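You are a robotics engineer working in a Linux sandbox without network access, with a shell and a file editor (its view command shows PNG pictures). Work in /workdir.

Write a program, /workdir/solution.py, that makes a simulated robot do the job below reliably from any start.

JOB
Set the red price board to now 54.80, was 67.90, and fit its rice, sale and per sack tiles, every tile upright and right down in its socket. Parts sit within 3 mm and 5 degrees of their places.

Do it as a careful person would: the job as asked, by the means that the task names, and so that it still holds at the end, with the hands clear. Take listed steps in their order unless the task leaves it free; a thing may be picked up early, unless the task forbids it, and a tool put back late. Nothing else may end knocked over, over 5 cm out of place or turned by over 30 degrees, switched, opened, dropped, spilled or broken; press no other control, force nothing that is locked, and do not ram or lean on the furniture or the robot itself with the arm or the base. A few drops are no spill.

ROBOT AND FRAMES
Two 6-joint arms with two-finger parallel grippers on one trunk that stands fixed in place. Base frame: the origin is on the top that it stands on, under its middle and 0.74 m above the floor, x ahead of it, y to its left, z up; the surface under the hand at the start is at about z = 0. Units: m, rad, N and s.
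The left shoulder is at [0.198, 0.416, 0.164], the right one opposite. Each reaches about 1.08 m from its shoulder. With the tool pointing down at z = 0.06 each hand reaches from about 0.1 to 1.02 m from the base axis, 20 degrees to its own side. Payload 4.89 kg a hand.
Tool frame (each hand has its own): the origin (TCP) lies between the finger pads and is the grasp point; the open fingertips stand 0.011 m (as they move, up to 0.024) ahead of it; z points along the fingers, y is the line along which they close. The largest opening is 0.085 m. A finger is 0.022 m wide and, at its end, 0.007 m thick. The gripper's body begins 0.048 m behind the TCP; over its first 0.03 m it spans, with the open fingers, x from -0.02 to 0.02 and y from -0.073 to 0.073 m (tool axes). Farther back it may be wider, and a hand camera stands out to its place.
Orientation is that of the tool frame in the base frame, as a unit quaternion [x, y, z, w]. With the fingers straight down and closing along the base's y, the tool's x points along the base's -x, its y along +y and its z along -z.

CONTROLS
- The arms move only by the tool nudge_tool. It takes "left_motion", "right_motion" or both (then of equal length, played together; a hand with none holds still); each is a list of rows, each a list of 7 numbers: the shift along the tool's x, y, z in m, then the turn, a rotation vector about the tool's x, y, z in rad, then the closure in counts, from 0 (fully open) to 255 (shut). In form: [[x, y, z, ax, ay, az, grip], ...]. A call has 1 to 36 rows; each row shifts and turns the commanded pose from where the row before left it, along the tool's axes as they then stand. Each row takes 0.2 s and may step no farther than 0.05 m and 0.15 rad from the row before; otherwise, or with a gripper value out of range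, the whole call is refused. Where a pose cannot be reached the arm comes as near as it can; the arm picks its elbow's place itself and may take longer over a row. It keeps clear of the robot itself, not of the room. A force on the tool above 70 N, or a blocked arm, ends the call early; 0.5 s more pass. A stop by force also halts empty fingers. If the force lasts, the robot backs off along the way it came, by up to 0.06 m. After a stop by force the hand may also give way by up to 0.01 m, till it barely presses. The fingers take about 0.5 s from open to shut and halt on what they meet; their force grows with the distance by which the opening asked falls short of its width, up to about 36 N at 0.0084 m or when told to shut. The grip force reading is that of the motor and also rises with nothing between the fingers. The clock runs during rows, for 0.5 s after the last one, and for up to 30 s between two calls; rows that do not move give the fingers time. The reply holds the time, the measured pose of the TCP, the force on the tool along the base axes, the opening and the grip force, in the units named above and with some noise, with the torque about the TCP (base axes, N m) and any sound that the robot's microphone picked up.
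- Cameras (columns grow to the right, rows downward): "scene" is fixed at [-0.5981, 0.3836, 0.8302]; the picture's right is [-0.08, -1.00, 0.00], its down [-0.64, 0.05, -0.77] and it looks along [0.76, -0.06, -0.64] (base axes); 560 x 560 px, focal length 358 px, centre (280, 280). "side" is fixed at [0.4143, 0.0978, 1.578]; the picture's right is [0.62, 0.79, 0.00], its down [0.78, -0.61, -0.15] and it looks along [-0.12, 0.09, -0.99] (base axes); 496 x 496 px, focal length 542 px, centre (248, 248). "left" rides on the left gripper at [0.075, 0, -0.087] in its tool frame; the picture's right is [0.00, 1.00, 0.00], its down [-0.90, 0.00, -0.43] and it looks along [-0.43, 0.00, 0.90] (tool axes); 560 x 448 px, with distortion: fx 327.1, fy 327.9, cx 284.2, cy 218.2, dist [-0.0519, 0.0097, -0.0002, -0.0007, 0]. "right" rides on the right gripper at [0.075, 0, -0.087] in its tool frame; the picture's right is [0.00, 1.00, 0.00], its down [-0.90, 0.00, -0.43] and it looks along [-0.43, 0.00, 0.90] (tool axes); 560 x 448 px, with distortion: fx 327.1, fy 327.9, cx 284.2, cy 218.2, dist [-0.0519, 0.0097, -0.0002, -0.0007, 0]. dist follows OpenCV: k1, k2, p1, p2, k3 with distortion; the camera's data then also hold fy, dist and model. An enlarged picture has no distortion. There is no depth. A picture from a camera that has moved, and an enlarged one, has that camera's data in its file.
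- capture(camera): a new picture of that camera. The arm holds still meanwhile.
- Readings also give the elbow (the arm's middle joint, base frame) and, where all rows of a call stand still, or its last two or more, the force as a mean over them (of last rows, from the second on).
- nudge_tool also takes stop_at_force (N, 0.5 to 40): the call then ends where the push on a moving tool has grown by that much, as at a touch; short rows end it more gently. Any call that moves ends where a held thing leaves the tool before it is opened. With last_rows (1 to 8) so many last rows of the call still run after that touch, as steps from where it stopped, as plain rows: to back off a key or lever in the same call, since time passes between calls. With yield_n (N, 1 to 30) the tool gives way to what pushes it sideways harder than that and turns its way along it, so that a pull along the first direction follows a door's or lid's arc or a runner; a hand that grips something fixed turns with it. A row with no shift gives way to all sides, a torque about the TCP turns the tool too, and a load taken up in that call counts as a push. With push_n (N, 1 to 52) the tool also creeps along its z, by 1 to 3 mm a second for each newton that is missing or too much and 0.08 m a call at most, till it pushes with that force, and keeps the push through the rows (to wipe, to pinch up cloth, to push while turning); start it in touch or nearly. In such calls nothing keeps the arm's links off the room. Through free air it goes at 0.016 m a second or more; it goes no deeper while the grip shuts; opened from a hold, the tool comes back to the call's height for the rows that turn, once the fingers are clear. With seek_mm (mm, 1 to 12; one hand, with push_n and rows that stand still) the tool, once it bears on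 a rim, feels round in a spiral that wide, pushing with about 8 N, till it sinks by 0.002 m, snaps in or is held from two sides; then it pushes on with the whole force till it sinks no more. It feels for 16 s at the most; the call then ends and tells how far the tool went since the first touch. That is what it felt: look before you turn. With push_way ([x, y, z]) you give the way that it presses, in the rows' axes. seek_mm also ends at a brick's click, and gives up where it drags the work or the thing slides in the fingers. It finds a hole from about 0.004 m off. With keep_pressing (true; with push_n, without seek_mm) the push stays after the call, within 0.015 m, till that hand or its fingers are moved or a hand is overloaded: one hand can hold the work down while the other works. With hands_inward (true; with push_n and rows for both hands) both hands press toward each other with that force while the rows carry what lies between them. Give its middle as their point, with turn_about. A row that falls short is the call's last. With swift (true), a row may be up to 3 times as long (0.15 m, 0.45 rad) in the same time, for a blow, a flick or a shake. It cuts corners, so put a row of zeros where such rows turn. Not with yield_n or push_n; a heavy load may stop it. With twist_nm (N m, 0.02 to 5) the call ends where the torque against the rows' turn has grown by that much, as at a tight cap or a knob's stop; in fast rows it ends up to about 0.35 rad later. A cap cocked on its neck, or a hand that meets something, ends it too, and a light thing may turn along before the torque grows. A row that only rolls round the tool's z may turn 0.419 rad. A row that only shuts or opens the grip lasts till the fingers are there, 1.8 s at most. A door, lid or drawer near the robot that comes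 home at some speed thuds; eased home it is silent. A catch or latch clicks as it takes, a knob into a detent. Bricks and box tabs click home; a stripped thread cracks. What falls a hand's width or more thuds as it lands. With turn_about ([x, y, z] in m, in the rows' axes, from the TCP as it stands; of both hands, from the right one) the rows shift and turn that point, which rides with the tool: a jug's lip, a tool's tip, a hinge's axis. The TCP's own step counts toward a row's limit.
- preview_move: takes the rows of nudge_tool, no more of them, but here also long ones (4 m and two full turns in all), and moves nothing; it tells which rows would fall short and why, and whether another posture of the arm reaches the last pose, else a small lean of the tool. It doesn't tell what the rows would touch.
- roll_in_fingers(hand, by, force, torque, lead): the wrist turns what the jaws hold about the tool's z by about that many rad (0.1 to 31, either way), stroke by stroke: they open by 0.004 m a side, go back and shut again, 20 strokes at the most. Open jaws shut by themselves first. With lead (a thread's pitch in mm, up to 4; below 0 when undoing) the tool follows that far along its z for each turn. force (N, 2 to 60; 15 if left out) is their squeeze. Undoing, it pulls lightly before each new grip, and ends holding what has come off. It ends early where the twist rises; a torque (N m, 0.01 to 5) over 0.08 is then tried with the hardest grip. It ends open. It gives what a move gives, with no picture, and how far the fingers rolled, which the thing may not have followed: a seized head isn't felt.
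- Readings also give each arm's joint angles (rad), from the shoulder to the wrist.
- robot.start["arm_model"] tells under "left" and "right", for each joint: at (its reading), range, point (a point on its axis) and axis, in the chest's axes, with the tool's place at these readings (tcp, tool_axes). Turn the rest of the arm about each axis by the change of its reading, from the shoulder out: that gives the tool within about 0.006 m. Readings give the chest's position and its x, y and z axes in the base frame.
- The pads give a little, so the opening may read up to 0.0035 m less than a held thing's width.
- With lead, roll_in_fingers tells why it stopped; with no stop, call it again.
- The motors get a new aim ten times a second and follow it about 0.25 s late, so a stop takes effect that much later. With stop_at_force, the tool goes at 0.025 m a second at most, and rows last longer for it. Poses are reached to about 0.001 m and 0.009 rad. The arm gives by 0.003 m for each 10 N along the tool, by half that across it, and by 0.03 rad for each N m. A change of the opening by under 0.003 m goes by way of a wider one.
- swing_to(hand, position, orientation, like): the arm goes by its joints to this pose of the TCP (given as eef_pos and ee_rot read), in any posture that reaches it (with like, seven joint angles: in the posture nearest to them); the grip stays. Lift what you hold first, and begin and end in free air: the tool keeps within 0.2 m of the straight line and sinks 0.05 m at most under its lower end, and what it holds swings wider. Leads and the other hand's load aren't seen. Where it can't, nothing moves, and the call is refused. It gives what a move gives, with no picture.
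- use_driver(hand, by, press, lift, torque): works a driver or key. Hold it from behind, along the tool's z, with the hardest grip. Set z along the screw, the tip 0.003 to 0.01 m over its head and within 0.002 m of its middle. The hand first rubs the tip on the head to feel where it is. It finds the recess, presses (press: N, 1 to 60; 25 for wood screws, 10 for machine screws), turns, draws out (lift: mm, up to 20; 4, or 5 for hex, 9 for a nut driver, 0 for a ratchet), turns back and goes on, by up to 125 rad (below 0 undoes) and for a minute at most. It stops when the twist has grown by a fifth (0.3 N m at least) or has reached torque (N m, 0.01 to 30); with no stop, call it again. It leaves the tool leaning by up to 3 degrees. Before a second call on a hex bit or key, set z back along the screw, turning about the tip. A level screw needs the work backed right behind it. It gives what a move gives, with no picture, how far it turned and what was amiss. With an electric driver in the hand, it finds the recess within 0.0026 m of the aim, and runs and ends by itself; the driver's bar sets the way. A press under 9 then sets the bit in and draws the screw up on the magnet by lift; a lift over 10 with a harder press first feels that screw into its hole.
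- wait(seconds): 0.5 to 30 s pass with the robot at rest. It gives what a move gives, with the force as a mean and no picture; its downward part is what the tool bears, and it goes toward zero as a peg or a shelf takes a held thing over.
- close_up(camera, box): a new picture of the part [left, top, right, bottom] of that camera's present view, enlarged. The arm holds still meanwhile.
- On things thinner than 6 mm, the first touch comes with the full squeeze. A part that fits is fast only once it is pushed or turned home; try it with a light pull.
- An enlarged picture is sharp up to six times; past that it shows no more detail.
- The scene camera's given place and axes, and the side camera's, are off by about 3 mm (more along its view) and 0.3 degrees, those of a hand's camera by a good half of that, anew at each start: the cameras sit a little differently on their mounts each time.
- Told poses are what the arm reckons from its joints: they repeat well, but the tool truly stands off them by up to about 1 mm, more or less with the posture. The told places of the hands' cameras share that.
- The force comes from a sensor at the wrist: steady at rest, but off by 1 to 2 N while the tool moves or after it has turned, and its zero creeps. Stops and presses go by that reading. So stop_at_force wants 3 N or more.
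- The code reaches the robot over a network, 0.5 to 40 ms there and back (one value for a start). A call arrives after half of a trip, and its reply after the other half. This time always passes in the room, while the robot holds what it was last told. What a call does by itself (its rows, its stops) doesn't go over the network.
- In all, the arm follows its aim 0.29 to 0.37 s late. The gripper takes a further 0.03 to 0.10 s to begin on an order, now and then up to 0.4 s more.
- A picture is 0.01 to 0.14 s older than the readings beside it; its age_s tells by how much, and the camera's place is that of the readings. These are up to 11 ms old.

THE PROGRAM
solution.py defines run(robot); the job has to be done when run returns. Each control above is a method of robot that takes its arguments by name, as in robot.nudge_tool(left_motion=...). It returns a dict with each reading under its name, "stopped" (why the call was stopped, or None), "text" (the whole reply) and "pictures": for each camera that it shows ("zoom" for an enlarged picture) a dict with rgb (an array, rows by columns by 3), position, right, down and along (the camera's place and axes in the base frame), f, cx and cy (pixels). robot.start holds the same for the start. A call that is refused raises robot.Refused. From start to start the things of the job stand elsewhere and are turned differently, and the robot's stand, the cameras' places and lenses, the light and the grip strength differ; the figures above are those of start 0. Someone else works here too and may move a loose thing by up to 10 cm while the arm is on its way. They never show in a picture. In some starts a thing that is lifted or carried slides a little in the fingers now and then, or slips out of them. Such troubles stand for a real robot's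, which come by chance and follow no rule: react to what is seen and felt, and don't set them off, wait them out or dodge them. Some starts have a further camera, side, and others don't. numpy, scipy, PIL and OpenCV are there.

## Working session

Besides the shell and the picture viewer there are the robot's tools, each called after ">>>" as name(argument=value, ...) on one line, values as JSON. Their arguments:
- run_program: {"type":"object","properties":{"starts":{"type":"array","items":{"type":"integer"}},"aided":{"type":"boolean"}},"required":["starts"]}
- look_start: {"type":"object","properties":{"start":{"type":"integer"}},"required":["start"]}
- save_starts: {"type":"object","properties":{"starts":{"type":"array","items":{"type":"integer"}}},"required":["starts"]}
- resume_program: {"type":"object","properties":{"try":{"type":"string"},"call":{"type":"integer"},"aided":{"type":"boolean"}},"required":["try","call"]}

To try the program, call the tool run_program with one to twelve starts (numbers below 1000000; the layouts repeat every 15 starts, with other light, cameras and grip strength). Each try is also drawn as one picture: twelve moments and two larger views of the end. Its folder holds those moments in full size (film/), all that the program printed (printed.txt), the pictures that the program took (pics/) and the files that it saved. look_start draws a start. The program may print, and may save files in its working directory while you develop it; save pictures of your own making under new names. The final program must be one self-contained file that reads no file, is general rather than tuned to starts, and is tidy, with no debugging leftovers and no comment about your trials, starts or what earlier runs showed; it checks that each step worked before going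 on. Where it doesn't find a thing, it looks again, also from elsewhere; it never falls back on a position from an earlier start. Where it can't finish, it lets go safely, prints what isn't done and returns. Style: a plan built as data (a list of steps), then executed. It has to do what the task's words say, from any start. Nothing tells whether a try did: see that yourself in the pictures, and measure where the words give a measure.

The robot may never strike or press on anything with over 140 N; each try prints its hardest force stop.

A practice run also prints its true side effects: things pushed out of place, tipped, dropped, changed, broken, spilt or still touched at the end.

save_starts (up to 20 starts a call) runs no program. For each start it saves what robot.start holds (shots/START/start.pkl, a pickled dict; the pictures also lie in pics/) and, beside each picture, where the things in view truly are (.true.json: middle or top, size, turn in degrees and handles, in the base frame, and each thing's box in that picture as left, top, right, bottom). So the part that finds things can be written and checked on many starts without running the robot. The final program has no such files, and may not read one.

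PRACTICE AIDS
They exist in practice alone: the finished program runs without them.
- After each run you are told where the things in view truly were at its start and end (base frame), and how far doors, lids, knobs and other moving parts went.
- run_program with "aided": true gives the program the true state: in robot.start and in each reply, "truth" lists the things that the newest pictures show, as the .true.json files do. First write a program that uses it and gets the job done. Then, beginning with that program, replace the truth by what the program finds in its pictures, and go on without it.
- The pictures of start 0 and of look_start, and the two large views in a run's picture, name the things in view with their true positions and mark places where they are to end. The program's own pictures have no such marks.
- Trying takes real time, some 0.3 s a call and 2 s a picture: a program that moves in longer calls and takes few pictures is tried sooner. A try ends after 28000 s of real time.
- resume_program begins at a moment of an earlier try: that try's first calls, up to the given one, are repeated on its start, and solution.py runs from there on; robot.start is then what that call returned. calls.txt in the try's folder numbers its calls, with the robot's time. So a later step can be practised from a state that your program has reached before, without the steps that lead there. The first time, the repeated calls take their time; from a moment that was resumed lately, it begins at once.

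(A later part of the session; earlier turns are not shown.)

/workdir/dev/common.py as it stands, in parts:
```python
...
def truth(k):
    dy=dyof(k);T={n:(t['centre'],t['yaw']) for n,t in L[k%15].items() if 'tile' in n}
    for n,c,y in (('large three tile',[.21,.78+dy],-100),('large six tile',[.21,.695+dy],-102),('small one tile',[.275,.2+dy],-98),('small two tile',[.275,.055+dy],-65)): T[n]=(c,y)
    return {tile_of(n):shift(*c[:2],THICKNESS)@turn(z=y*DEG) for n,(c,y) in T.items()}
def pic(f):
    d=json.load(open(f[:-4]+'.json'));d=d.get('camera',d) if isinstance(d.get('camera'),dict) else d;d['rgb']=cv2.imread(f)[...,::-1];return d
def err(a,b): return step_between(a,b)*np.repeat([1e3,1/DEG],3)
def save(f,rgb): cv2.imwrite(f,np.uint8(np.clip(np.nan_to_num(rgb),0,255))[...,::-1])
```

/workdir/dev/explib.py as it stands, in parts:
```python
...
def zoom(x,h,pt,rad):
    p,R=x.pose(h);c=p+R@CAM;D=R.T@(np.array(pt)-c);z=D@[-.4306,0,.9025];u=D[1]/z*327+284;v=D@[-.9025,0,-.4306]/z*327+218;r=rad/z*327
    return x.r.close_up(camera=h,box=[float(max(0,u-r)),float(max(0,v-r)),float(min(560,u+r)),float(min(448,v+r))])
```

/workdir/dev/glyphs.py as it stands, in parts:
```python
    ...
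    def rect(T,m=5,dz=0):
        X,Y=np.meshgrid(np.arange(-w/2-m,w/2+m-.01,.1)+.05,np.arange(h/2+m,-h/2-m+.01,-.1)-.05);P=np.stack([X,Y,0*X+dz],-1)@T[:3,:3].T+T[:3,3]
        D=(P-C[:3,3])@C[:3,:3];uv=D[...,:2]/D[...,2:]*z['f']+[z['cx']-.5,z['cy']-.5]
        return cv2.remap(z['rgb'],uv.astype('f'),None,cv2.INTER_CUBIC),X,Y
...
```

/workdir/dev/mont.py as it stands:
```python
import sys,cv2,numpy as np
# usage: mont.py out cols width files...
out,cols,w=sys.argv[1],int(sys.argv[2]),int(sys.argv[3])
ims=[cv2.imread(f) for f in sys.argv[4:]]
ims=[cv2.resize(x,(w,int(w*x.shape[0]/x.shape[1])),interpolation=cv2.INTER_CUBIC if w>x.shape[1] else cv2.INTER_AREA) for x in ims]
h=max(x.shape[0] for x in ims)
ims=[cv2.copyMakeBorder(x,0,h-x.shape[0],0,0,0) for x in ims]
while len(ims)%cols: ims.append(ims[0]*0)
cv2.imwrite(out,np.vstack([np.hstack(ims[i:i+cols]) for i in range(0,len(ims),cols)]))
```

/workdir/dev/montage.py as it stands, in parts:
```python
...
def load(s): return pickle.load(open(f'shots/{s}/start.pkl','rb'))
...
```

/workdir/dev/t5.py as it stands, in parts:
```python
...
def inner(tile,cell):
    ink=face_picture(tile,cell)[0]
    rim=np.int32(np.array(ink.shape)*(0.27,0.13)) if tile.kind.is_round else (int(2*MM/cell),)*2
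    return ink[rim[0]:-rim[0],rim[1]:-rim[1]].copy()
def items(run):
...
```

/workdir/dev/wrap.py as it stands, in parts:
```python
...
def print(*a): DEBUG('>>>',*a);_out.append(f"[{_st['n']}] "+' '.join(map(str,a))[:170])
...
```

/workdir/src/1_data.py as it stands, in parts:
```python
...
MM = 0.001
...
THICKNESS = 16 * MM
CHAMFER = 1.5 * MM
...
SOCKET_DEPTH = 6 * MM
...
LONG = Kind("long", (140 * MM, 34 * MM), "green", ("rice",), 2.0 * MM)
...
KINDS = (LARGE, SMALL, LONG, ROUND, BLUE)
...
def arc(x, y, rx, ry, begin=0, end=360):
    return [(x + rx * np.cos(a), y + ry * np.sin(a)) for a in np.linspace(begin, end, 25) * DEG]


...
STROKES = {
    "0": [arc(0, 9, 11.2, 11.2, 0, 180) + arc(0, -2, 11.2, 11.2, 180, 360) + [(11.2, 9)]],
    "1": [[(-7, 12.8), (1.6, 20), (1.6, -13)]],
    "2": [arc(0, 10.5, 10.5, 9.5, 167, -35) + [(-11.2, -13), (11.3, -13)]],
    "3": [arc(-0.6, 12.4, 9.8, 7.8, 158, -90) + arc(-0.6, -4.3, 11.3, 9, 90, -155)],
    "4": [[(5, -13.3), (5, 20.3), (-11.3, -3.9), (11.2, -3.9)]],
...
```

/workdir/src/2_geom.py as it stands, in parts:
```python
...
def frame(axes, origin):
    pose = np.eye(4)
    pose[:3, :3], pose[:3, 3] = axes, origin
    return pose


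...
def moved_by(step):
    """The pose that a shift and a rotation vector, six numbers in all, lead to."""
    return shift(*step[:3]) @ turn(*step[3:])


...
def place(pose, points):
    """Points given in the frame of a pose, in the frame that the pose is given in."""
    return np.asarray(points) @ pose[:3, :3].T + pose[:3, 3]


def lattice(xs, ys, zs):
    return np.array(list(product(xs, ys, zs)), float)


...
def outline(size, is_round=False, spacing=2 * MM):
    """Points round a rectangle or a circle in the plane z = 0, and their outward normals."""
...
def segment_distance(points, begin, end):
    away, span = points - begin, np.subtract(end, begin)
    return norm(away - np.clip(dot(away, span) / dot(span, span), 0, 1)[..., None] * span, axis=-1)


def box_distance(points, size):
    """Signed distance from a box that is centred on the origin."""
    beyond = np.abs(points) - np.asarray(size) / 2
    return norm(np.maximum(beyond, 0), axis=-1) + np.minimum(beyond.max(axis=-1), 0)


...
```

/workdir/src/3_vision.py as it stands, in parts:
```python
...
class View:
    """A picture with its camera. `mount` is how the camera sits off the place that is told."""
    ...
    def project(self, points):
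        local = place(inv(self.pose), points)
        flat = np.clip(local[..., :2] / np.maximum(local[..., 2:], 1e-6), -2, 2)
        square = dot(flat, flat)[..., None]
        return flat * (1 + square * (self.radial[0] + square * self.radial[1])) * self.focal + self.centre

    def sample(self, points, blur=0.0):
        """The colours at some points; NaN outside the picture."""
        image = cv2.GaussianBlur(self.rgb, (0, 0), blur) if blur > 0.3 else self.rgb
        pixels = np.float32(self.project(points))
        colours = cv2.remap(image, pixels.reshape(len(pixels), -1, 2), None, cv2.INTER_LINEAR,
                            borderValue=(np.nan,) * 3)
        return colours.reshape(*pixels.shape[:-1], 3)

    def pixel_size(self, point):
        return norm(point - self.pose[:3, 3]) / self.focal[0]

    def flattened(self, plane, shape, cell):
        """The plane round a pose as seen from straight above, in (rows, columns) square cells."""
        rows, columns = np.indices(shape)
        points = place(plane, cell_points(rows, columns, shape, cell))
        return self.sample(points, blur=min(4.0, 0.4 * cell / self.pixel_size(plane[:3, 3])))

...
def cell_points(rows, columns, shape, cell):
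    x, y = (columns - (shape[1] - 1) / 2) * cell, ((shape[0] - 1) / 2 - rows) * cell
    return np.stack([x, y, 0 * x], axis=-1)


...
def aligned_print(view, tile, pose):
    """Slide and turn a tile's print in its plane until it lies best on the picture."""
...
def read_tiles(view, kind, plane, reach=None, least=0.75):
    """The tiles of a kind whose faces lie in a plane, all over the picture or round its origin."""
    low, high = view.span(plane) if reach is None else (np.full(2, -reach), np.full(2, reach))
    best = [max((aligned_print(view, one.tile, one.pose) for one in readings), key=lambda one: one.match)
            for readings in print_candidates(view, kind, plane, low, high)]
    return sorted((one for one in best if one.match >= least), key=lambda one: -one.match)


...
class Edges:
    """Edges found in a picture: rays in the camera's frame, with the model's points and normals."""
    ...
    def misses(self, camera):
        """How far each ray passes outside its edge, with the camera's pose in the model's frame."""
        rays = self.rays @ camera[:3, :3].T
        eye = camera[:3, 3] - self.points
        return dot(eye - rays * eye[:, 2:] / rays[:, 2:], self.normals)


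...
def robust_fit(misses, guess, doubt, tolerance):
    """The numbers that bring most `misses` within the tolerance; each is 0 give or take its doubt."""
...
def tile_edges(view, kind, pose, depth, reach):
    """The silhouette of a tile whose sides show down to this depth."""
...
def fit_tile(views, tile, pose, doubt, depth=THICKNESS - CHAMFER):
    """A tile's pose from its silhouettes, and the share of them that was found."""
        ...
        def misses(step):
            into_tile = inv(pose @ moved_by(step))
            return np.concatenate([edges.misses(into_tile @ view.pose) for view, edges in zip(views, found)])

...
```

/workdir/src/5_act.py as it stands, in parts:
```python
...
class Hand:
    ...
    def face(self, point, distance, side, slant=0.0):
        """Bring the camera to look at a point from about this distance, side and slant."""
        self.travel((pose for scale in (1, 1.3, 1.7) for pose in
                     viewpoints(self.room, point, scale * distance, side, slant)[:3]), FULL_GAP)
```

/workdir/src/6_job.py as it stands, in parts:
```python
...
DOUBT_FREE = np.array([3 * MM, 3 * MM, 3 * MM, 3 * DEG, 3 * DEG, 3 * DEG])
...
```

View /workdir/view/a.png

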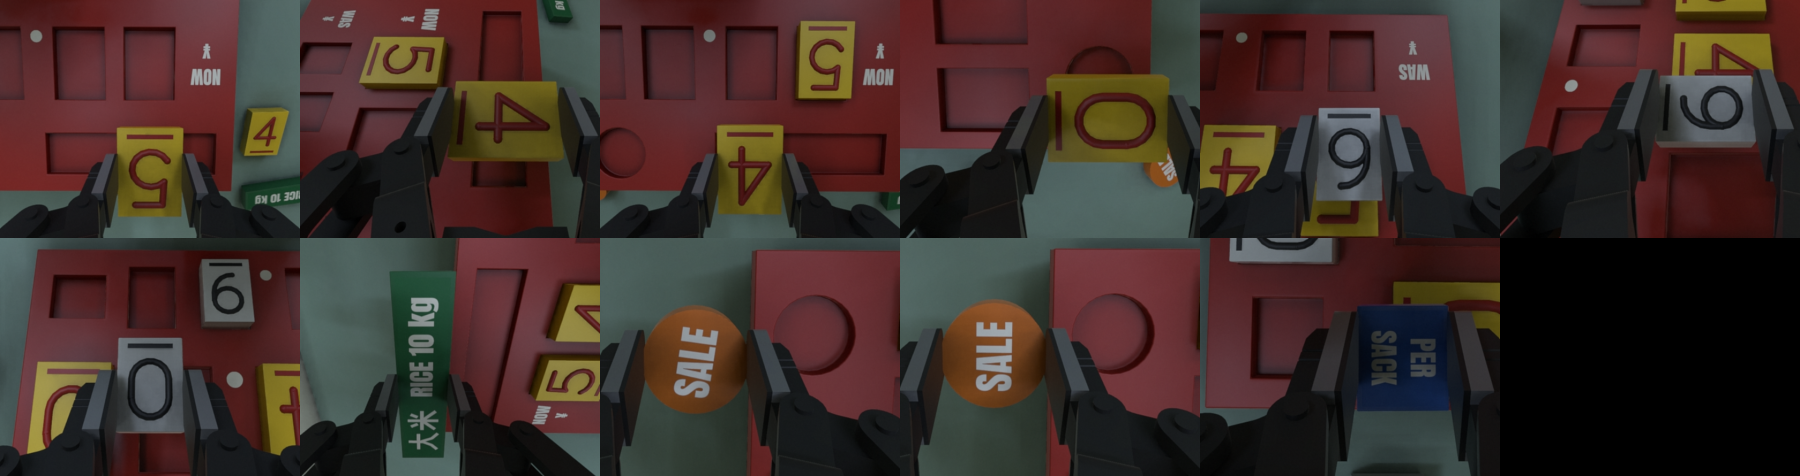

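```bash
cd /workdir && cat > dev/t7.py <<'E'
exec(open('/workdir/dev/t5.py').read().split("if __name__")[0])
def overlay(v,tile,pose,depth,out):
    im=np.uint8(np.clip(255*(v.rgb/160)**.7,0,255)).copy();S=2;im=cv2.resize(im,None,fx=S,fy=S,interpolation=cv2.INTER_CUBIC)
    e=tile_edges(v,tile.kind,pose,depth,.9*MM)
    for p in v.project(place(v.pose,e.rays)): cv2.circle(im,tuple(np.int32((p+.5)*S)),1,(255,0,255),-1)
    px=v.project(place(pose,outline(np.add(tile.kind.size,.016))[0]));lo=np.int32(np.maximum(px.min(0),0)*S);hi=np.int32(px.max(0)*S)
    im=im[lo[1]:hi[1],lo[0]:hi[0]];s=max(im.shape[:2]);save(out,cv2.copyMakeBorder(im,0,s-im.shape[0],0,s-im.shape[1],0))
if __name__=='__main__':
  n=0;outs=[]
  for run in sys.argv[2:]:
    for w,tile,v,p,f in items(run):
        if w!=sys.argv[1]: continue
        r=[o for o in read_tiles(v,tile.kind,p,.02,.5) if o.tile==tile]
        depth=THICKNESS-(SOCKET_DEPTH if w=='released' else CHAMFER)
        pose,share=fit_tile([v],tile,frame(p[:3,:3],r[0].pose[:3,3]),DOUBT_FREE,depth)
        print(tile,err(p,pose).round(1),round(share,2));outs.append(f'view/o{n}.png');overlay(v,tile,pose,depth,outs[-1]);n+=1
  os.system('python3 dev/mont.py view/a.png 4 440 '+' '.join(outs[:12]))
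E
python3 dev/t7.py inhand 012_start8
```

```text
large '5' tile [-0.6 -0.6  0.  -2.  -0.1  0.4] 0.76
large '4' tile [-1.5 -1.3 -2.3  1.4  4.4 -0.5] 0.89
large '4' tile [ 0.3 -2.4 -0.7 -0.8  1.4  1.1] 0.8
large '0' tile [ 0.7 -1.6 -1.6  2.2  0.3  1.6] 0.64
small '6' tile [-0.4  0.1 -2.2 -1.2  0.4  0.6] 0.65
small '9' tile [-1.4 -0.9 -2.1  0.5 -0.8  0.2] 0.66
small '0' tile [-0.4 -2.5 -0.7 -1.3  0.7  0.6] 0.65
long 'rice' tile [ 1.1 -1.3 -4.   0.2  0.4  0. ] 0.98
round 'sale' tile [-1.1 -1.9 -0.5  2.  -0.2 -7.4] 0.86
round 'sale' tile [ 0.5 -1.3 -0.7  0.2  0.5  0. ] 0.86
blue 'per sack' tile [ 2.2 -1.2 -3.5 -0.6  1.   0.1] 0.95
```

View /workdir/view/a.png

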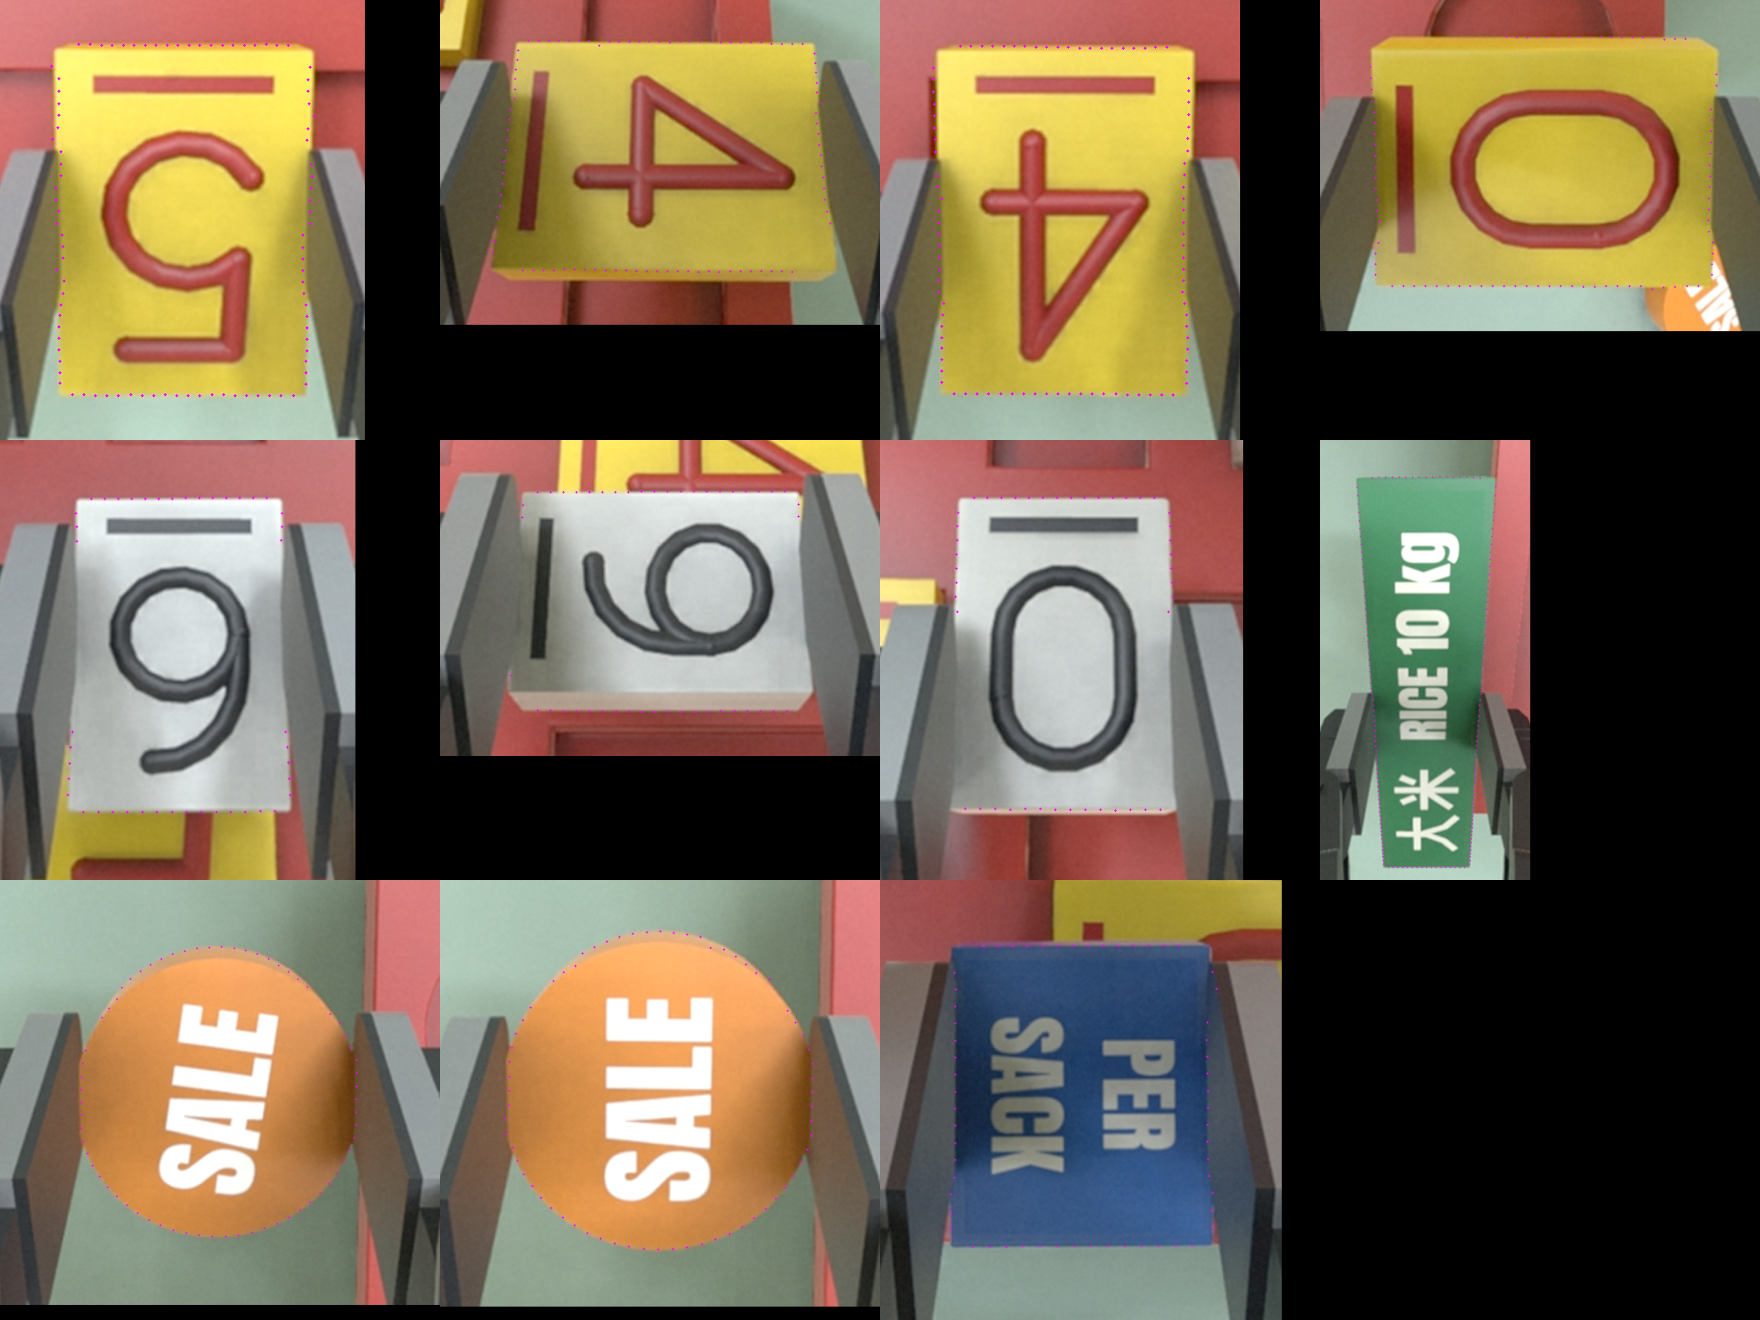

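```bash
cd /workdir && cat > dev/t8.py <<'E'
exec(open('/workdir/dev/t5.py').read().split("if __name__")[0])
def unshaded(view,tile,pose,shape,cell):
    grey=cv2.GaussianBlur(np.nan_to_num(view.flattened(pose,shape,cell)[...,1]),(0,0),1)+2
    k=cv2.getStructuringElement(cv2.MORPH_ELLIPSE,(23,23))
    dark=tile.mark in STROKES
    ground=cv2.morphologyEx(grey,cv2.MORPH_CLOSE if dark else cv2.MORPH_OPEN,k)
    return np.clip(np.abs(np.log(grey/ground)),.12,.5)
def face6(view,tile, face, cell, pose, doubt, blur=5):
    border=14
    for it in range(2):
        shape=tuple(np.array(face.shape)+2*border)
        grey=unshaded(view,tile,pose,shape,cell)
        match,warp=cv2.findTransformECC(face,grey,np.float32([[1,0,border],[0,1,border],[0,0,1]]),cv2.MOTION_HOMOGRAPHY,(3,60,1e-6),None,blur)
        px=lattice(np.linspace(.15,.85,3)*face.shape[1],np.linspace(.15,.85,3)*face.shape[0],(1,))
        hit=px@warp.T;hit=hit/hit[:,2:]
        pts=cell_points(px[:,1],px[:,0],face.shape,cell);hits=cell_points(hit[:,1],hit[:,0],shape,cell)
        e=Edges(np.tile(place(inv(view.pose)@pose,hits),(2,1)),np.tile(pts,(2,1)),np.repeat(np.eye(3)[:2],9,axis=0))
        pose=pose@moved_by(robust_fit(lambda s:e.misses(inv(pose@moved_by(s))@view.pose),np.zeros(6),doubt,0.02*MM))
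    return pose,match,grey
outs=[]
for run in sys.argv[1:]:
    own={}
    for w,tile,v,p,f in items(run):
        cell=tile.kind.grain/4
        r=[o for o in read_tiles(v,tile.kind,p,.02,.5) if o.tile==tile]
        a=r[0].pose;ink=inner(tile,cell)
        if w=='examine':
            own[tile]=unshaded(v,tile,a,tuple(np.add(ink.shape,28)),cell)[14:-14,14:-14].copy();p=a
        m6,s,g=face6(v,tile,np.abs(ink),cell,a,DOUBT_FREE*3,9)
        o6,s2,g=face6(v,tile,own[tile],cell,a,DOUBT_FREE*3)
        outs.append(f'view/o{len(outs)}.png');cv2.imwrite(outs[-1],np.uint8(g*500))
        print(w[:4],str(tile)[:10],'model',err(p,m6).round(1),round(s,2),*(() if w=='examine' else ('own',err(p,o6).round(1),round(s2,2))))
os.system('python3 dev/mont.py view/a.png 11 150 '+' '.join(outs[:33]))
E
python3 dev/t8.py 012_start8 011_start1
```

```text
exam large '5'  model [-0.  -0.1  1.  -1.8 -0.4  0. ] 1.0
inha large '5'  model [-0.7 -1.1  0.5 -0.7  0.6  0.3] 1.0 own [-0.7 -1.   0.4 -0.5  0.4  0.1] 1.0
rele large '5'  model [-0.4 -0.6  0.7 -1.2  0.7  0.3] 1.0 own [-0.4 -0.5  0.7 -1.2  0.4 -0. ] 1.0
exam large '4'  model [ 0.   0.1  0.1 -0.6 -0.1  0.1] 1.0
inha large '4'  model [-0.5 -0.9  1.1 -1.  -1.   0.6] 1.0 own [-0.6 -1.   0.9 -0.6 -0.8  0.6] 1.0
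exam large '4'  model [-0.1 -0.1  0.6 -1.3 -0.8 -0.1] 1.0
inha large '4'  model [-0.1 -3.   0.6 -1.3 -0.3  0.3] 1.0 own [-0.  -2.9  0.3 -0.7 -0.1  0.3] 1.0
rele large '4'  model [-0.3 -0.5  0.9 -1.9 -1.2 -0. ] 1.0 own [-0.3 -0.3  0.4 -1.  -0.9 -0. ] 1.0
exam large '0'  model [-0.1  0.1  0.2 -0.6 -0.7  0. ] 1.0
exam large '0'  model [-0.1  0.1  0.4 -0.1 -0.6  0. ] 1.0
inha large '0'  model [-0.4 -1.2  0.9  0.1  0.1  0.4] 1.0 own [-0.3 -1.3  0.7  0.1  0.2  0.4] 1.0
rele large '0'  model [-0.8 -0.6  0.  -0.4 -0.   0.2] 1.0 own [-0.6 -0.6 -0.4 -0.3 -0.   0.2] 1.0
exam small '6'  model [-0.   0.4  2.3  2.7 -3.5 -0.4] 0.98
inha small '6'  model [-0.5  0.4  0.6  5.  -2.5  1. ] 0.98 own [-0.5  0.1 -2.4  1.2  0.2  1.8] 1.0
rele small '6'  model [ 0.3 -0.4 -0.2 -2.2  1.   1.3] 0.99 own [ 0.1 -0.5 -0.1  2.1  0.6  1.3] 1.0
exam small '9'  model [ 0.6 -0.1  1.6  4.8  2.6 -1.7] 0.98
inha small '9'  model [-0.5 -1.1 -0.   4.8  1.2 -0.3] 0.98 own [-1.  -1.  -1.6 -0.5 -0.8  1.3] 1.0
rele small '9'  model [ 0.1 -1.1  2.1  7.5  2.2 -1.2] 0.98 own [-0.5 -1.  -0.2  0.   0.4  0.5] 1.0
exam small '0'  model [-0.   0.   0.1  1.9  0.  -0.1] 1.0
inha small '0'  model [-0.4 -2.7 -1.4 -0.9  0.3  0.4] 1.0 own [-0.4 -2.7 -0.1  3.   0.1  0.5] 1.0
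rele small '0'  model [ 0.2 -0.4 -1.4 -1.   0.1  0.2] 1.0 own [ 0.2 -0.2  0.7  1.5 -0.   0.3] 1.0
exam long 'rice model [-0.1  0.  -0.6 -0.1  0.8  0. ] 0.97
inha long 'rice model [ 1.7 -1.3 -2.7  0.1 -0.  -0. ] 0.98 own [ 0.9 -1.3 -3.6  0.2  0.1 -0. ] 1.0
rele long 'rice model [-0.  -0.2 -0.4  0.1  0.4  0.1] 0.97 own [ 0.1 -0.1 -0.1  0.1 -0.1  0.2] 0.99
exam round 'sal model [ 0.3 -0.   2.  -0.7 -1.9  0.2] 0.92
inha round 'sal model [-0.6 -1.8  0.9  0.8 -0.6 -7.2] 0.97 own [-0.9 -1.8  0.1  1.5 -0.2 -7.4] 0.98
exam round 'sal model [ 0.3  0.1  1.8 -0.7 -2.   0.1] 0.92
inha round 'sal model [ 0.8 -1.3  0.8 -0.4 -0.9  0.2] 0.97 own [ 0.6 -1.4  0.1  0.1  0.1  0.1] 0.98
rele round 'sal model [ 0.7 -0.2  1.2 -0.6 -1.6  0.4] 0.95 own [ 0.4 -0.2  0.2 -0.  -0.7  0.3] 0.99
exam blue 'per  model [-0.   0.   1.2  0.9  3.2 -0.1] 0.97
inha blue 'per  model [ 1.  -1.2  1.   2.6  0.8  0.8] 0.97 own [ 1.2 -1.3 -0.3  0.9 -1.8  0.8] 0.99
rele blue 'per  model [-0.5 -0.5  1.4  0.2  1.5  0.6] 0.98 own [-0.3 -0.5  0.   0.6 -0.3  0.9] 1.0
exam large '5'  model [-0.  -0.2  1.1 -1.4 -0.   0.1] 1.0
exam large '5'  model [-0.  -0.   0.7 -2.2  0.9  0.1] 0.99
inha large '5'  model [-0.4 -1.   0.8 -1.5  1.4 -0.3] 1.0 own [-0.3 -0.8 -0.1 -0.1  0.3 -0.6] 1.0
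inha large '5'  model [-0.4 -0.5  1.7 -1.7  2.1 -0.7] 1.0 own [-0.4 -0.4  1.2 -1.   1.  -1. ] 1.0
inha large '5'  model [-0.2 -0.8  1.9 -1.5  1.1 -0.7] 1.0 own [-0.2 -0.7  1.6 -1.  -0.2 -1. ] 1.0
inha large '5'  model [-0.3  0.2  2.  -3.6  1.8 -0.5] 1.0 own [-0.3  0.3  1.3 -2.4  1.  -0.7] 1.0
inha large '5'  model [-0.5  0.2  2.1 -7.3  0.7 -0.1] 1.0 own [-0.5  0.2  1.3 -5.9  0.4 -0.2] 1.0
exam large '5'  model [-0.  -0.   0.5 -1.5  2.1  0.2] 1.0
exam large '5'  model [-0.   0.1  1.8  1.4  2.9 -0.2] 1.0
exam small '6'  model [ 0.1  0.5  3.   3.1 -5.  -0.1] 0.98
inha small '6'  model [-0.4  0.5  3.1  2.8 -4.   0.4] 0.98 own [-0.3  0.2  1.   1.2  0.1  1.1] 1.0
inha small '6'  model [ 0.1 -0.   1.9  4.5 -4.6  0.1] 0.98 own [ 0.1 -0.2 -0.3  2.7 -0.8  0.8] 1.0
inha small '6'  model [-0.3  0.2  0.9  3.1 -4.  -0. ] 0.98 own [-0.2  0.2  0.4  2.6  0.3  0.7] 1.0
inha small '6'  model [-0.5  0.1  0.6 -1.  -3.  -0.3] 0.98 own [-0.6  0.   0.5  2.6 -0.3  1. ] 1.0
inha small '6'  model [-0.3 -0.1  2.2  5.  -4.6 -0.1] 0.98 own [-0.2 -0.2  0.1  2.8 -0.4  0.7] 1.0
exam small '6'  model [ 0.2  0.   0.4 -2.9  1.8 -0.1] 0.98
```

View /workdir/view/a.png

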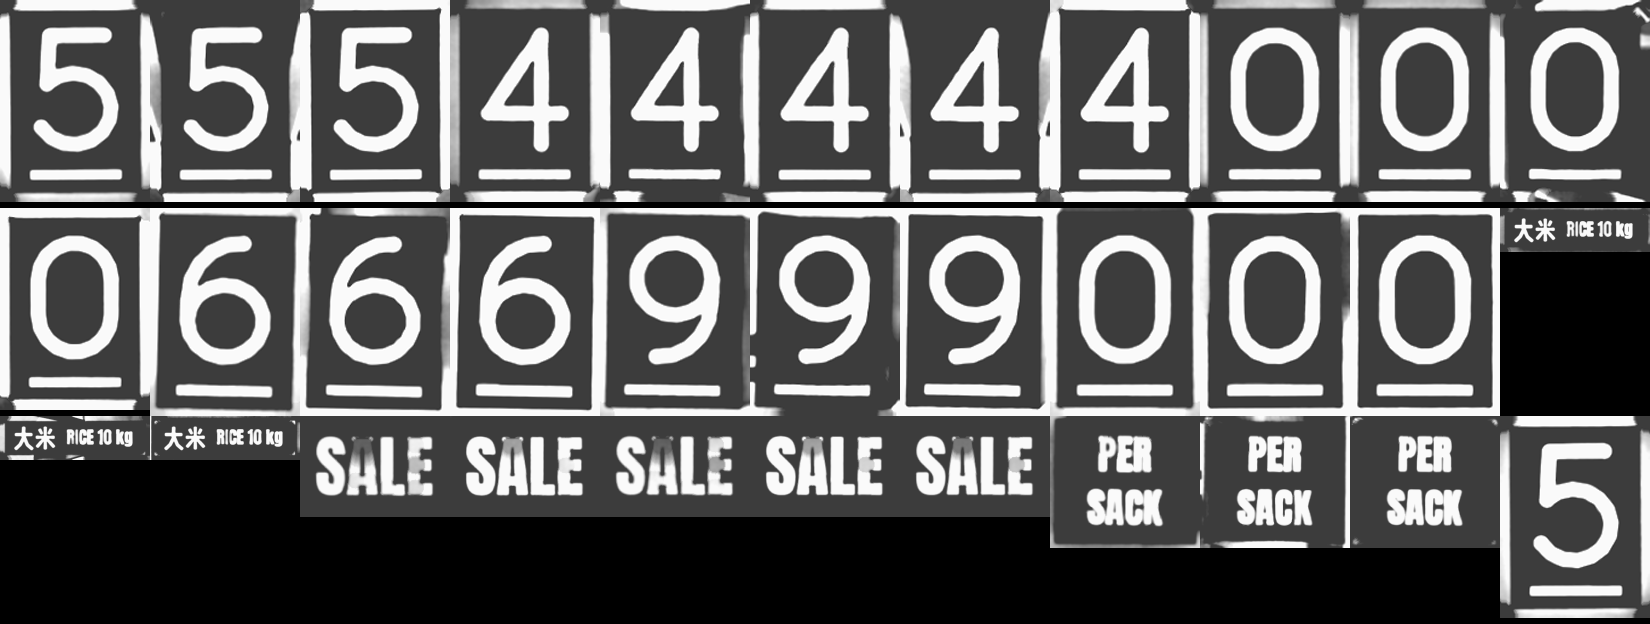

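```bash
cd /workdir && cat > dev/t9.py <<'E'
exec(open('/workdir/dev/t8.py').read().split("outs=[]")[0])
from collections import defaultdict
S=defaultdict(list)
for run in ('012_start8','011_start1'):
    for w,tile,v,p,f in items(run):
        r=[o for o in read_tiles(v,tile.kind,p,.02,.5) if o.tile==tile];S[tile].append((w,v,r[0].pose,f))
for run in sorted(glob.glob('runs/00[5689]*')+glob.glob('runs/010*')):
    k=int(run.split('start')[1]);T=truth(k)
    for f in sorted(glob.glob(run+'/pics/*zoom.png')):
        v=View(pic(f),I,one)
        for t,p in T.items():
            if v.pixel_size(p[:3,3])<.45*MM and np.isfinite(v.sample(place(p,outline(t.kind.size)[0]))).all():
                a=aligned_print(v,t,p)
                if a.match>.93: S[t].append(('table',v,a.pose,f))
out={};ims=[]
for t,l in S.items():
    cell=t.kind.grain/4;ink=inner(t,cell);w,v,a,f=l[0]
    own=unshaded(v,t,a,tuple(np.add(ink.shape,28)),cell)[14:-14,14:-14].copy()
    G=[];U=[];E=[]
    for w,v,a,f in l:
        p,s,_=face6(v,t,own,cell,a,DOUBT_FREE*3)
        shape=tuple(np.int32(np.round((np.array(t.kind.size[::-1])+.008)/1e-4)))
        g=np.log(np.nan_to_num(v.flattened(p,shape,1e-4))+4);G.append(g)
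        b=cv2.GaussianBlur(g,(0,0),1.5);E.append(np.minimum(np.sqrt((np.array(np.gradient(b,axis=(0,1)))**2).sum((0,3))),.06)**.5)
    out[t]=(np.mean(G,0),np.mean(E,0),l);print(t,len(l),[x[0][0] for x in l])
    f=f'view/o{len(ims)}.png';im=np.vstack([np.exp(out[t][0])*1.5,np.dstack([out[t][1]*1000]*3)]);save(f,np.rot90(im) if t.kind==LONG else im);ims.append(f)
os.system('python3 dev/mont.py view/a.png 8 220 '+' '.join(ims))
pickle.dump({(t.kind.name,t.mark):(a,b,[(w,f,p,v.pose) for w,v,p,f in l]) for t,(a,b,l) in out.items()},open('dev/faces.pkl','wb'))
E
python3 dev/t9.py
```

```text
large '5' tile 14 ['e', 'i', 'r', 'e', 'e', 'i', 'i', 'i', 'i', 'i', 'e', 'e', 't', 't']
large '4' tile 7 ['e', 'i', 'e', 'i', 'r', 't', 't']
large '0' tile 5 ['e', 'e', 'i', 'r', 't']
small '6' tile 11 ['e', 'i', 'r', 'e', 'i', 'i', 'i', 'i', 'i', 'e', 't']
small '9' tile 4 ['e', 'i', 'r', 't']
small '0' tile 4 ['e', 'i', 'r', 't']
long 'rice' tile 4 ['e', 'i', 'r', 't']
round 'sale' tile 7 ['e', 'i', 'e', 'i', 'r', 't', 't']
blue 'per sack' tile 4 ['e', 'i', 'r', 't']
large '3' tile 1 ['t']
large '6' tile 1 ['t']
large '8' tile 1 ['t']
small '1' tile 1 ['t']
small '2' tile 1 ['t']
small '7' tile 1 ['t']
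```

View /workdir/view/a.png

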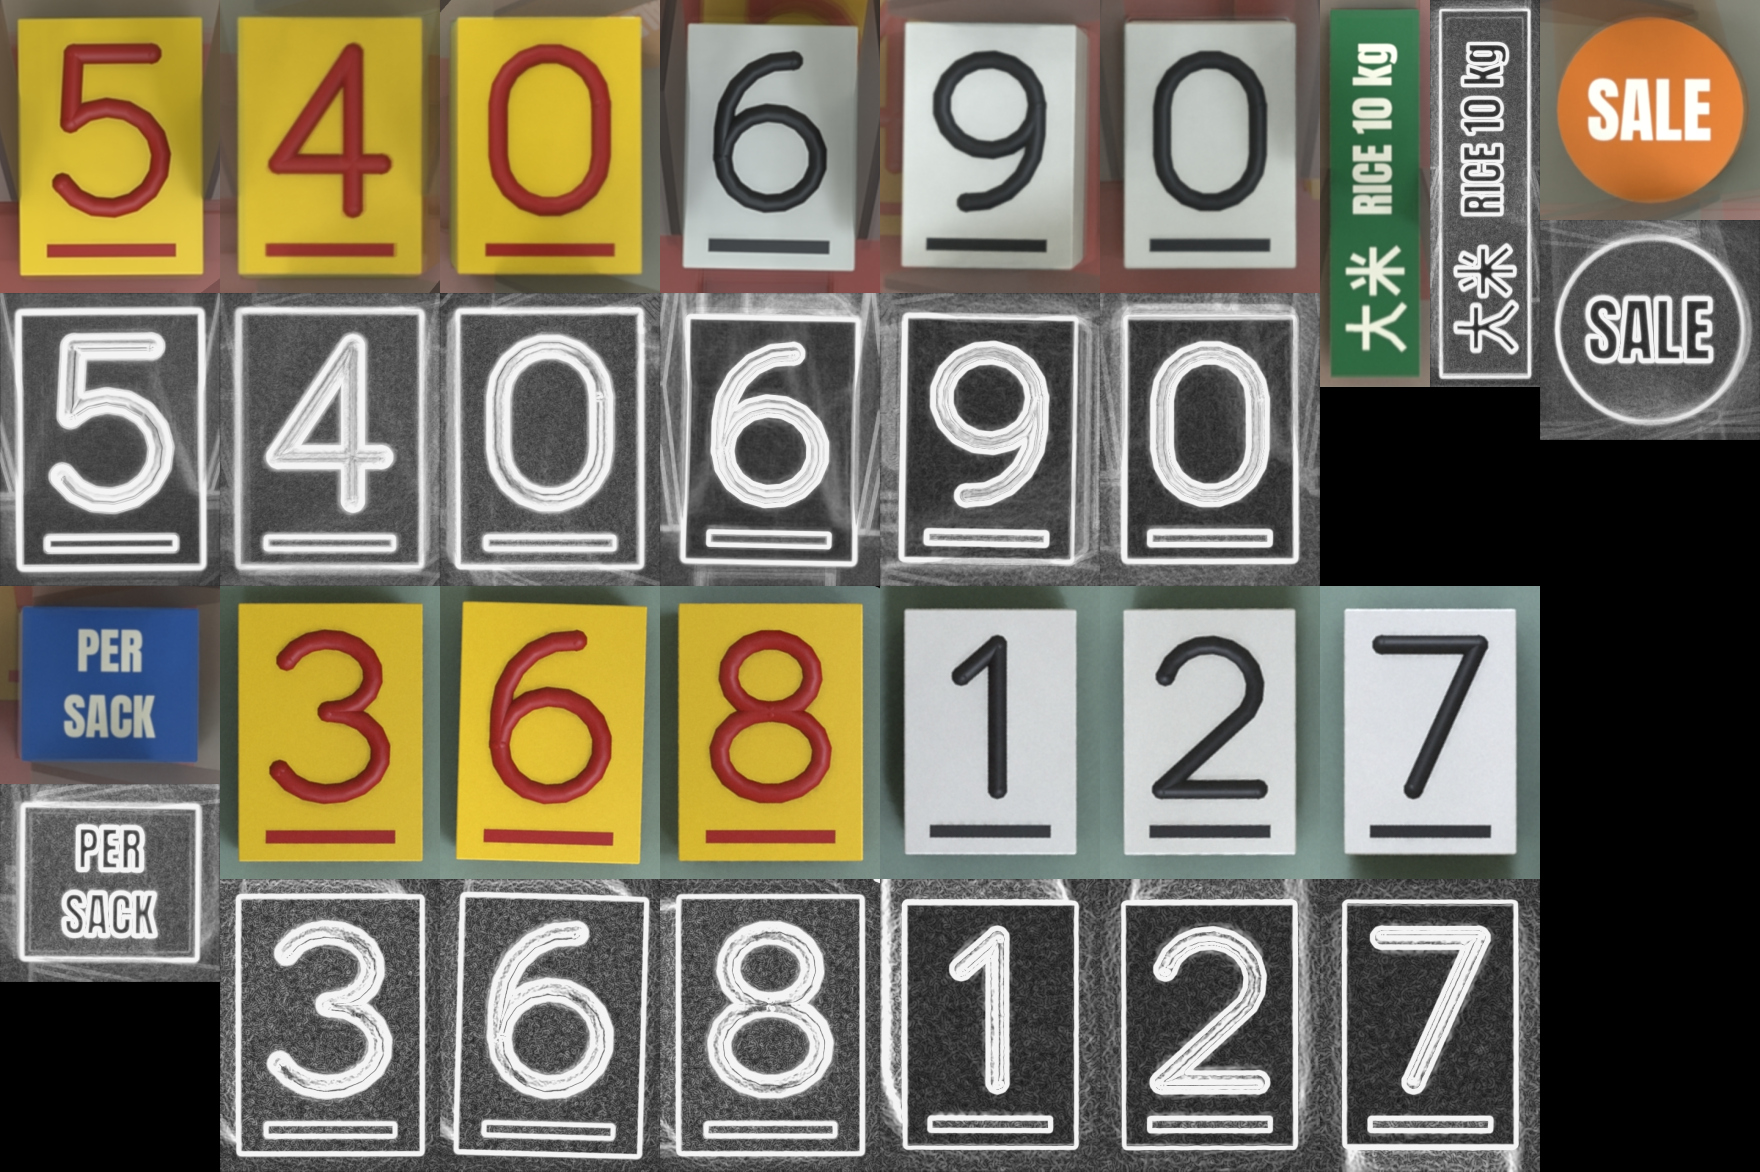

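```bash
cd /workdir && cat > dev/t10.py <<'E'
exec(open('/workdir/dev/common.py').read())
from scipy.optimize import least_squares
F=pickle.load(open('dev/faces.pkl','rb'));K={k.name:k for k in KINDS};R={}
for (kn,m),(G,E,l) in F.items():
    k=K[kn];res=[]
    for w,f,p,vp in l:
        if w!='table': continue
        v=View(pic(f),I,one);pts,nr=outline(k.size,k.is_round,1*MM);s=np.arange(-1.2,1.21,.05)*MM
        c=v.sample(place(p,pts[:,None]+nr[:,None]*s[:,None]));g=ndimage.gaussian_filter1d(c,2,axis=1,order=1)
        g=(g@[.3,.59,.11])**2+.05*(g**2).sum(-1);g=np.maximum(g-.5*g.max(1,keepdims=True),0);d=(g*s).sum(1)/g.sum(1)
        A=np.c_[nr[:,:1]*np.c_[pts[:,:2],np.ones(len(d))*MM],nr[:,1:2]*np.c_[pts[:,:2],np.ones(len(d))*MM]]/MM
        x=least_squares(lambda x:np.r_[A@x-d/MM,(x[1]-x[3])*1],np.zeros(6),loss='cauchy',f_scale=.1).x
        M=I.copy();M[:2,[0,1,3]]+=x.reshape(2,3)*[1,1,MM]
        eye=(inv(p)@v.pose)[:3,3];print(kn,m,(x*[100,100,1,100,100,1]).round(2),'rms',np.median(np.abs(A@x-d/MM)).round(3),eye.round(2))
        shape=tuple(np.int32(np.round(np.array(k.size[::-1])/1e-4)));res.append(v.flattened(p@M,shape,1e-4)@[.3,.59,.11])
    R[kn,m]=np.mean(res,0)
pickle.dump(R,open('dev/rect.pkl','wb'))
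E
python3 dev/t10.py
cat > dev/t11.py <<'E'
exec(open('/workdir/dev/common.py').read())
from scipy.optimize import least_squares
R=pickle.load(open('dev/rect.pkl','rb'))
M={'0':(lambda a,b,c,d:[arc(0,a,b,c,0,180)+arc(0,d,b,c,180,360)+[(b,a)]],(9,11.2,11.2,-2)),
'4':(lambda a,b,c,d,e,f:[[(a,b),(a,c),(d,e),(f,e)]],(5,-13.3,20.3,-11.3,-3.9,11.2)),
'5':(lambda a,b,c,d,e,*r:[[(a,b),(c,b),(d,e)]+arc(*r)],(9,20.3,-8,-8.8,5.3,-.2,-2.4,11.1,11,138,-150)),
'6':(lambda a,b,c,d,e,*r:[arc(a,b,c,d,e,180),arc(*r)],(5,-2,16.3,22.3,90,-.2,-2.7,11.1,10.6)),
'7':(lambda a,b,c,d,e:[[(a,b),(c,b),(d,e)]],(-11.3,19.8,11.3,-4,-13.2)),
'8':(lambda *r:[arc(*r[:4]),arc(*r[4:])],(0,12.3,9.1,7.9,0,-4.4,11.1,8.9)),
'9':(lambda a,b,c,d,e,*r:[arc(a,b,c,d,e,360),arc(*r)],(-5.2,9,16.3,22.2,270,0,9.4,11.1,10.3))}
for (kn,m),g in R.items():
    if m not in M: continue
    g=np.float32(g);g=g/cv2.blur(cv2.morphologyEx(g,cv2.MORPH_CLOSE,np.ones((111,111))),(31,31));g=cv2.resize(g,None,fx=.25,fy=.25,interpolation=cv2.INTER_AREA)
    ink=np.clip((1-g)/np.median((1-g)[g<.6]),0,1)[4:-4,4:-4];P=cell_points(*np.indices(ink.shape),ink.shape,.4*(1 if kn=='large' else 1.4))[...,:2]
    def f(x):
        d=np.min([segment_distance(P,np.array(a),np.array(b)+1e-6) for s in M[m][0](*x[6:]) for a,b in zip(s,s[1:])],axis=0)-x[0]/2
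        d=np.minimum(d,box_distance(P-[x[1],x[2]],x[3:5]));return (1/(1+np.exp(d/x[5]))-ink).ravel()
    s=least_squares(f,np.r_[4.3,0,-22.6,28,2.8,.2,M[m][1]],max_nfev=12);print(kn,m,s.x[:5].round(2),s.x[6:].round(2).tolist(),np.sqrt(np.mean(s.fun**2)).round(3))
E
python3 dev/t11.py
```

```text
large 5 [ 0.64 -0.49  0.2   0.6   0.6  -0.02] rms 0.011 [-0.    0.    0.24]
large 5 [-1.17 -1.18  0.17  0.9  -1.3  -0.18] rms 0.017 [-0.   -0.02  0.19]
large 4 [ 0.42 -0.    0.07  0.11  0.52  0.04] rms 0.013 [-0.    0.    0.24]
large 4 [ 0.68 -0.39  0.76  0.74 -0.76  0.11] rms 0.024 [0.17 0.07 0.09]
large 0 [ 0.56 -0.2  -0.11  0.34  0.59  0.26] rms 0.015 [ 0.   -0.    0.24]
small 6 [ 0.46  1.92  0.2  -2.05  0.46  0.  ] rms 0.011 [-0.   -0.    0.24]
small 9 [ 0.48  1.65 -0.21 -1.45  0.4   0.14] rms 0.01 [-0.    0.    0.24]
small 0 [ 0.34 -0.05  0.12 -0.01  0.26  0.12] rms 0.013 [-0.    0.    0.24]
long rice [ 0.49 -0.07 -0.06  0.09 -0.64  0.14] rms 0.061 [-0.01 -0.01  0.24]
round sale [0.77 0.03 0.01 0.03 0.86 0.01] rms 0.016 [0.   0.   0.24]
round sale [-1.28 -0.06 -0.15 -0.06 -0.07  0.92] rms 0.043 [-0.03  0.18  0.06]
blue per sack [ 0.4   0.68  0.1  -0.95  0.11  0.04] rms 0.067 [ 0.   -0.    0.24]
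large 3 [ 0.4  -0.06  0.12  0.07  0.57  0.03] rms 0.01 [-0.   -0.    0.24]
large 6 [ 0.46  2.71  0.31 -2.71  0.65 -0.04] rms 0.011 [-0.   -0.    0.24]
large 8 [ 0.5  -0.08  0.15 -0.05  0.36  0.06] rms 0.012 [ 0.   -0.    0.24]
small 1 [ 0.44 -0.08  0.06 -0.16  0.48  0.11] rms 0.01 [0.   0.   0.24]
small 2 [ 0.43 -0.19 -0.05  0.22  0.54  0.08] rms 0.013 [0.   0.   0.24]
small 7 [ 0.41 -0.08  0.05 -0.03  0.51  0.14] rms 0.009 [-0.   -0.    0.24]
large 5 [  4.51  -0.01 -22.66  28.14   2.9 ] [9.04, 20.31, -7.87, -8.77, 5.27, -0.63, -2.34, 11.48, 10.88, 135.35, -149.95] 0.067
large 4 [  5.01  -0.33 -22.83  28.41   3.14] [4.65, -13.42, 20.05, -11.53, -3.9, 10.81] 0.067
large 0 [  4.53   0.02 -22.74  28.1    2.92] [8.48, 11.2, 11.52, -1.94] 0.067
small 6 [  4.31  -0.08 -22.7   27.6    2.98] [3.65, 2.73, 14.79, 17.03, 84.98, -0.11, -2.66, 10.96, 10.37] 0.056
small 9 [  4.3   -0.04 -22.76  27.58   2.93] [-3.63, 4.41, 14.77, 17.48, 264.56, -0.02, 9.39, 10.95, 10.38] 0.053
small 0 [  4.31  -0.05 -22.74  27.62   2.96] [8.49, 10.99, 11.3, -1.75] 0.054
large 6 [  4.52  -0.04 -22.68  28.1    2.93] [3.61, 2.17, 15.1, 17.95, 84.62, -0.1, -2.75, 11.16, 10.58] 0.071
large 8 [  4.47  -0.02 -22.72  28.12   2.91] [-0.06, 12.37, 9.12, 7.8, -0.06, -4.47, 11.13, 8.92] 0.066
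small 7 [  4.41   0.02 -22.8   27.58   2.93] [-11.03, 19.78, 11.02, -3.86, -13.21] 0.045
```

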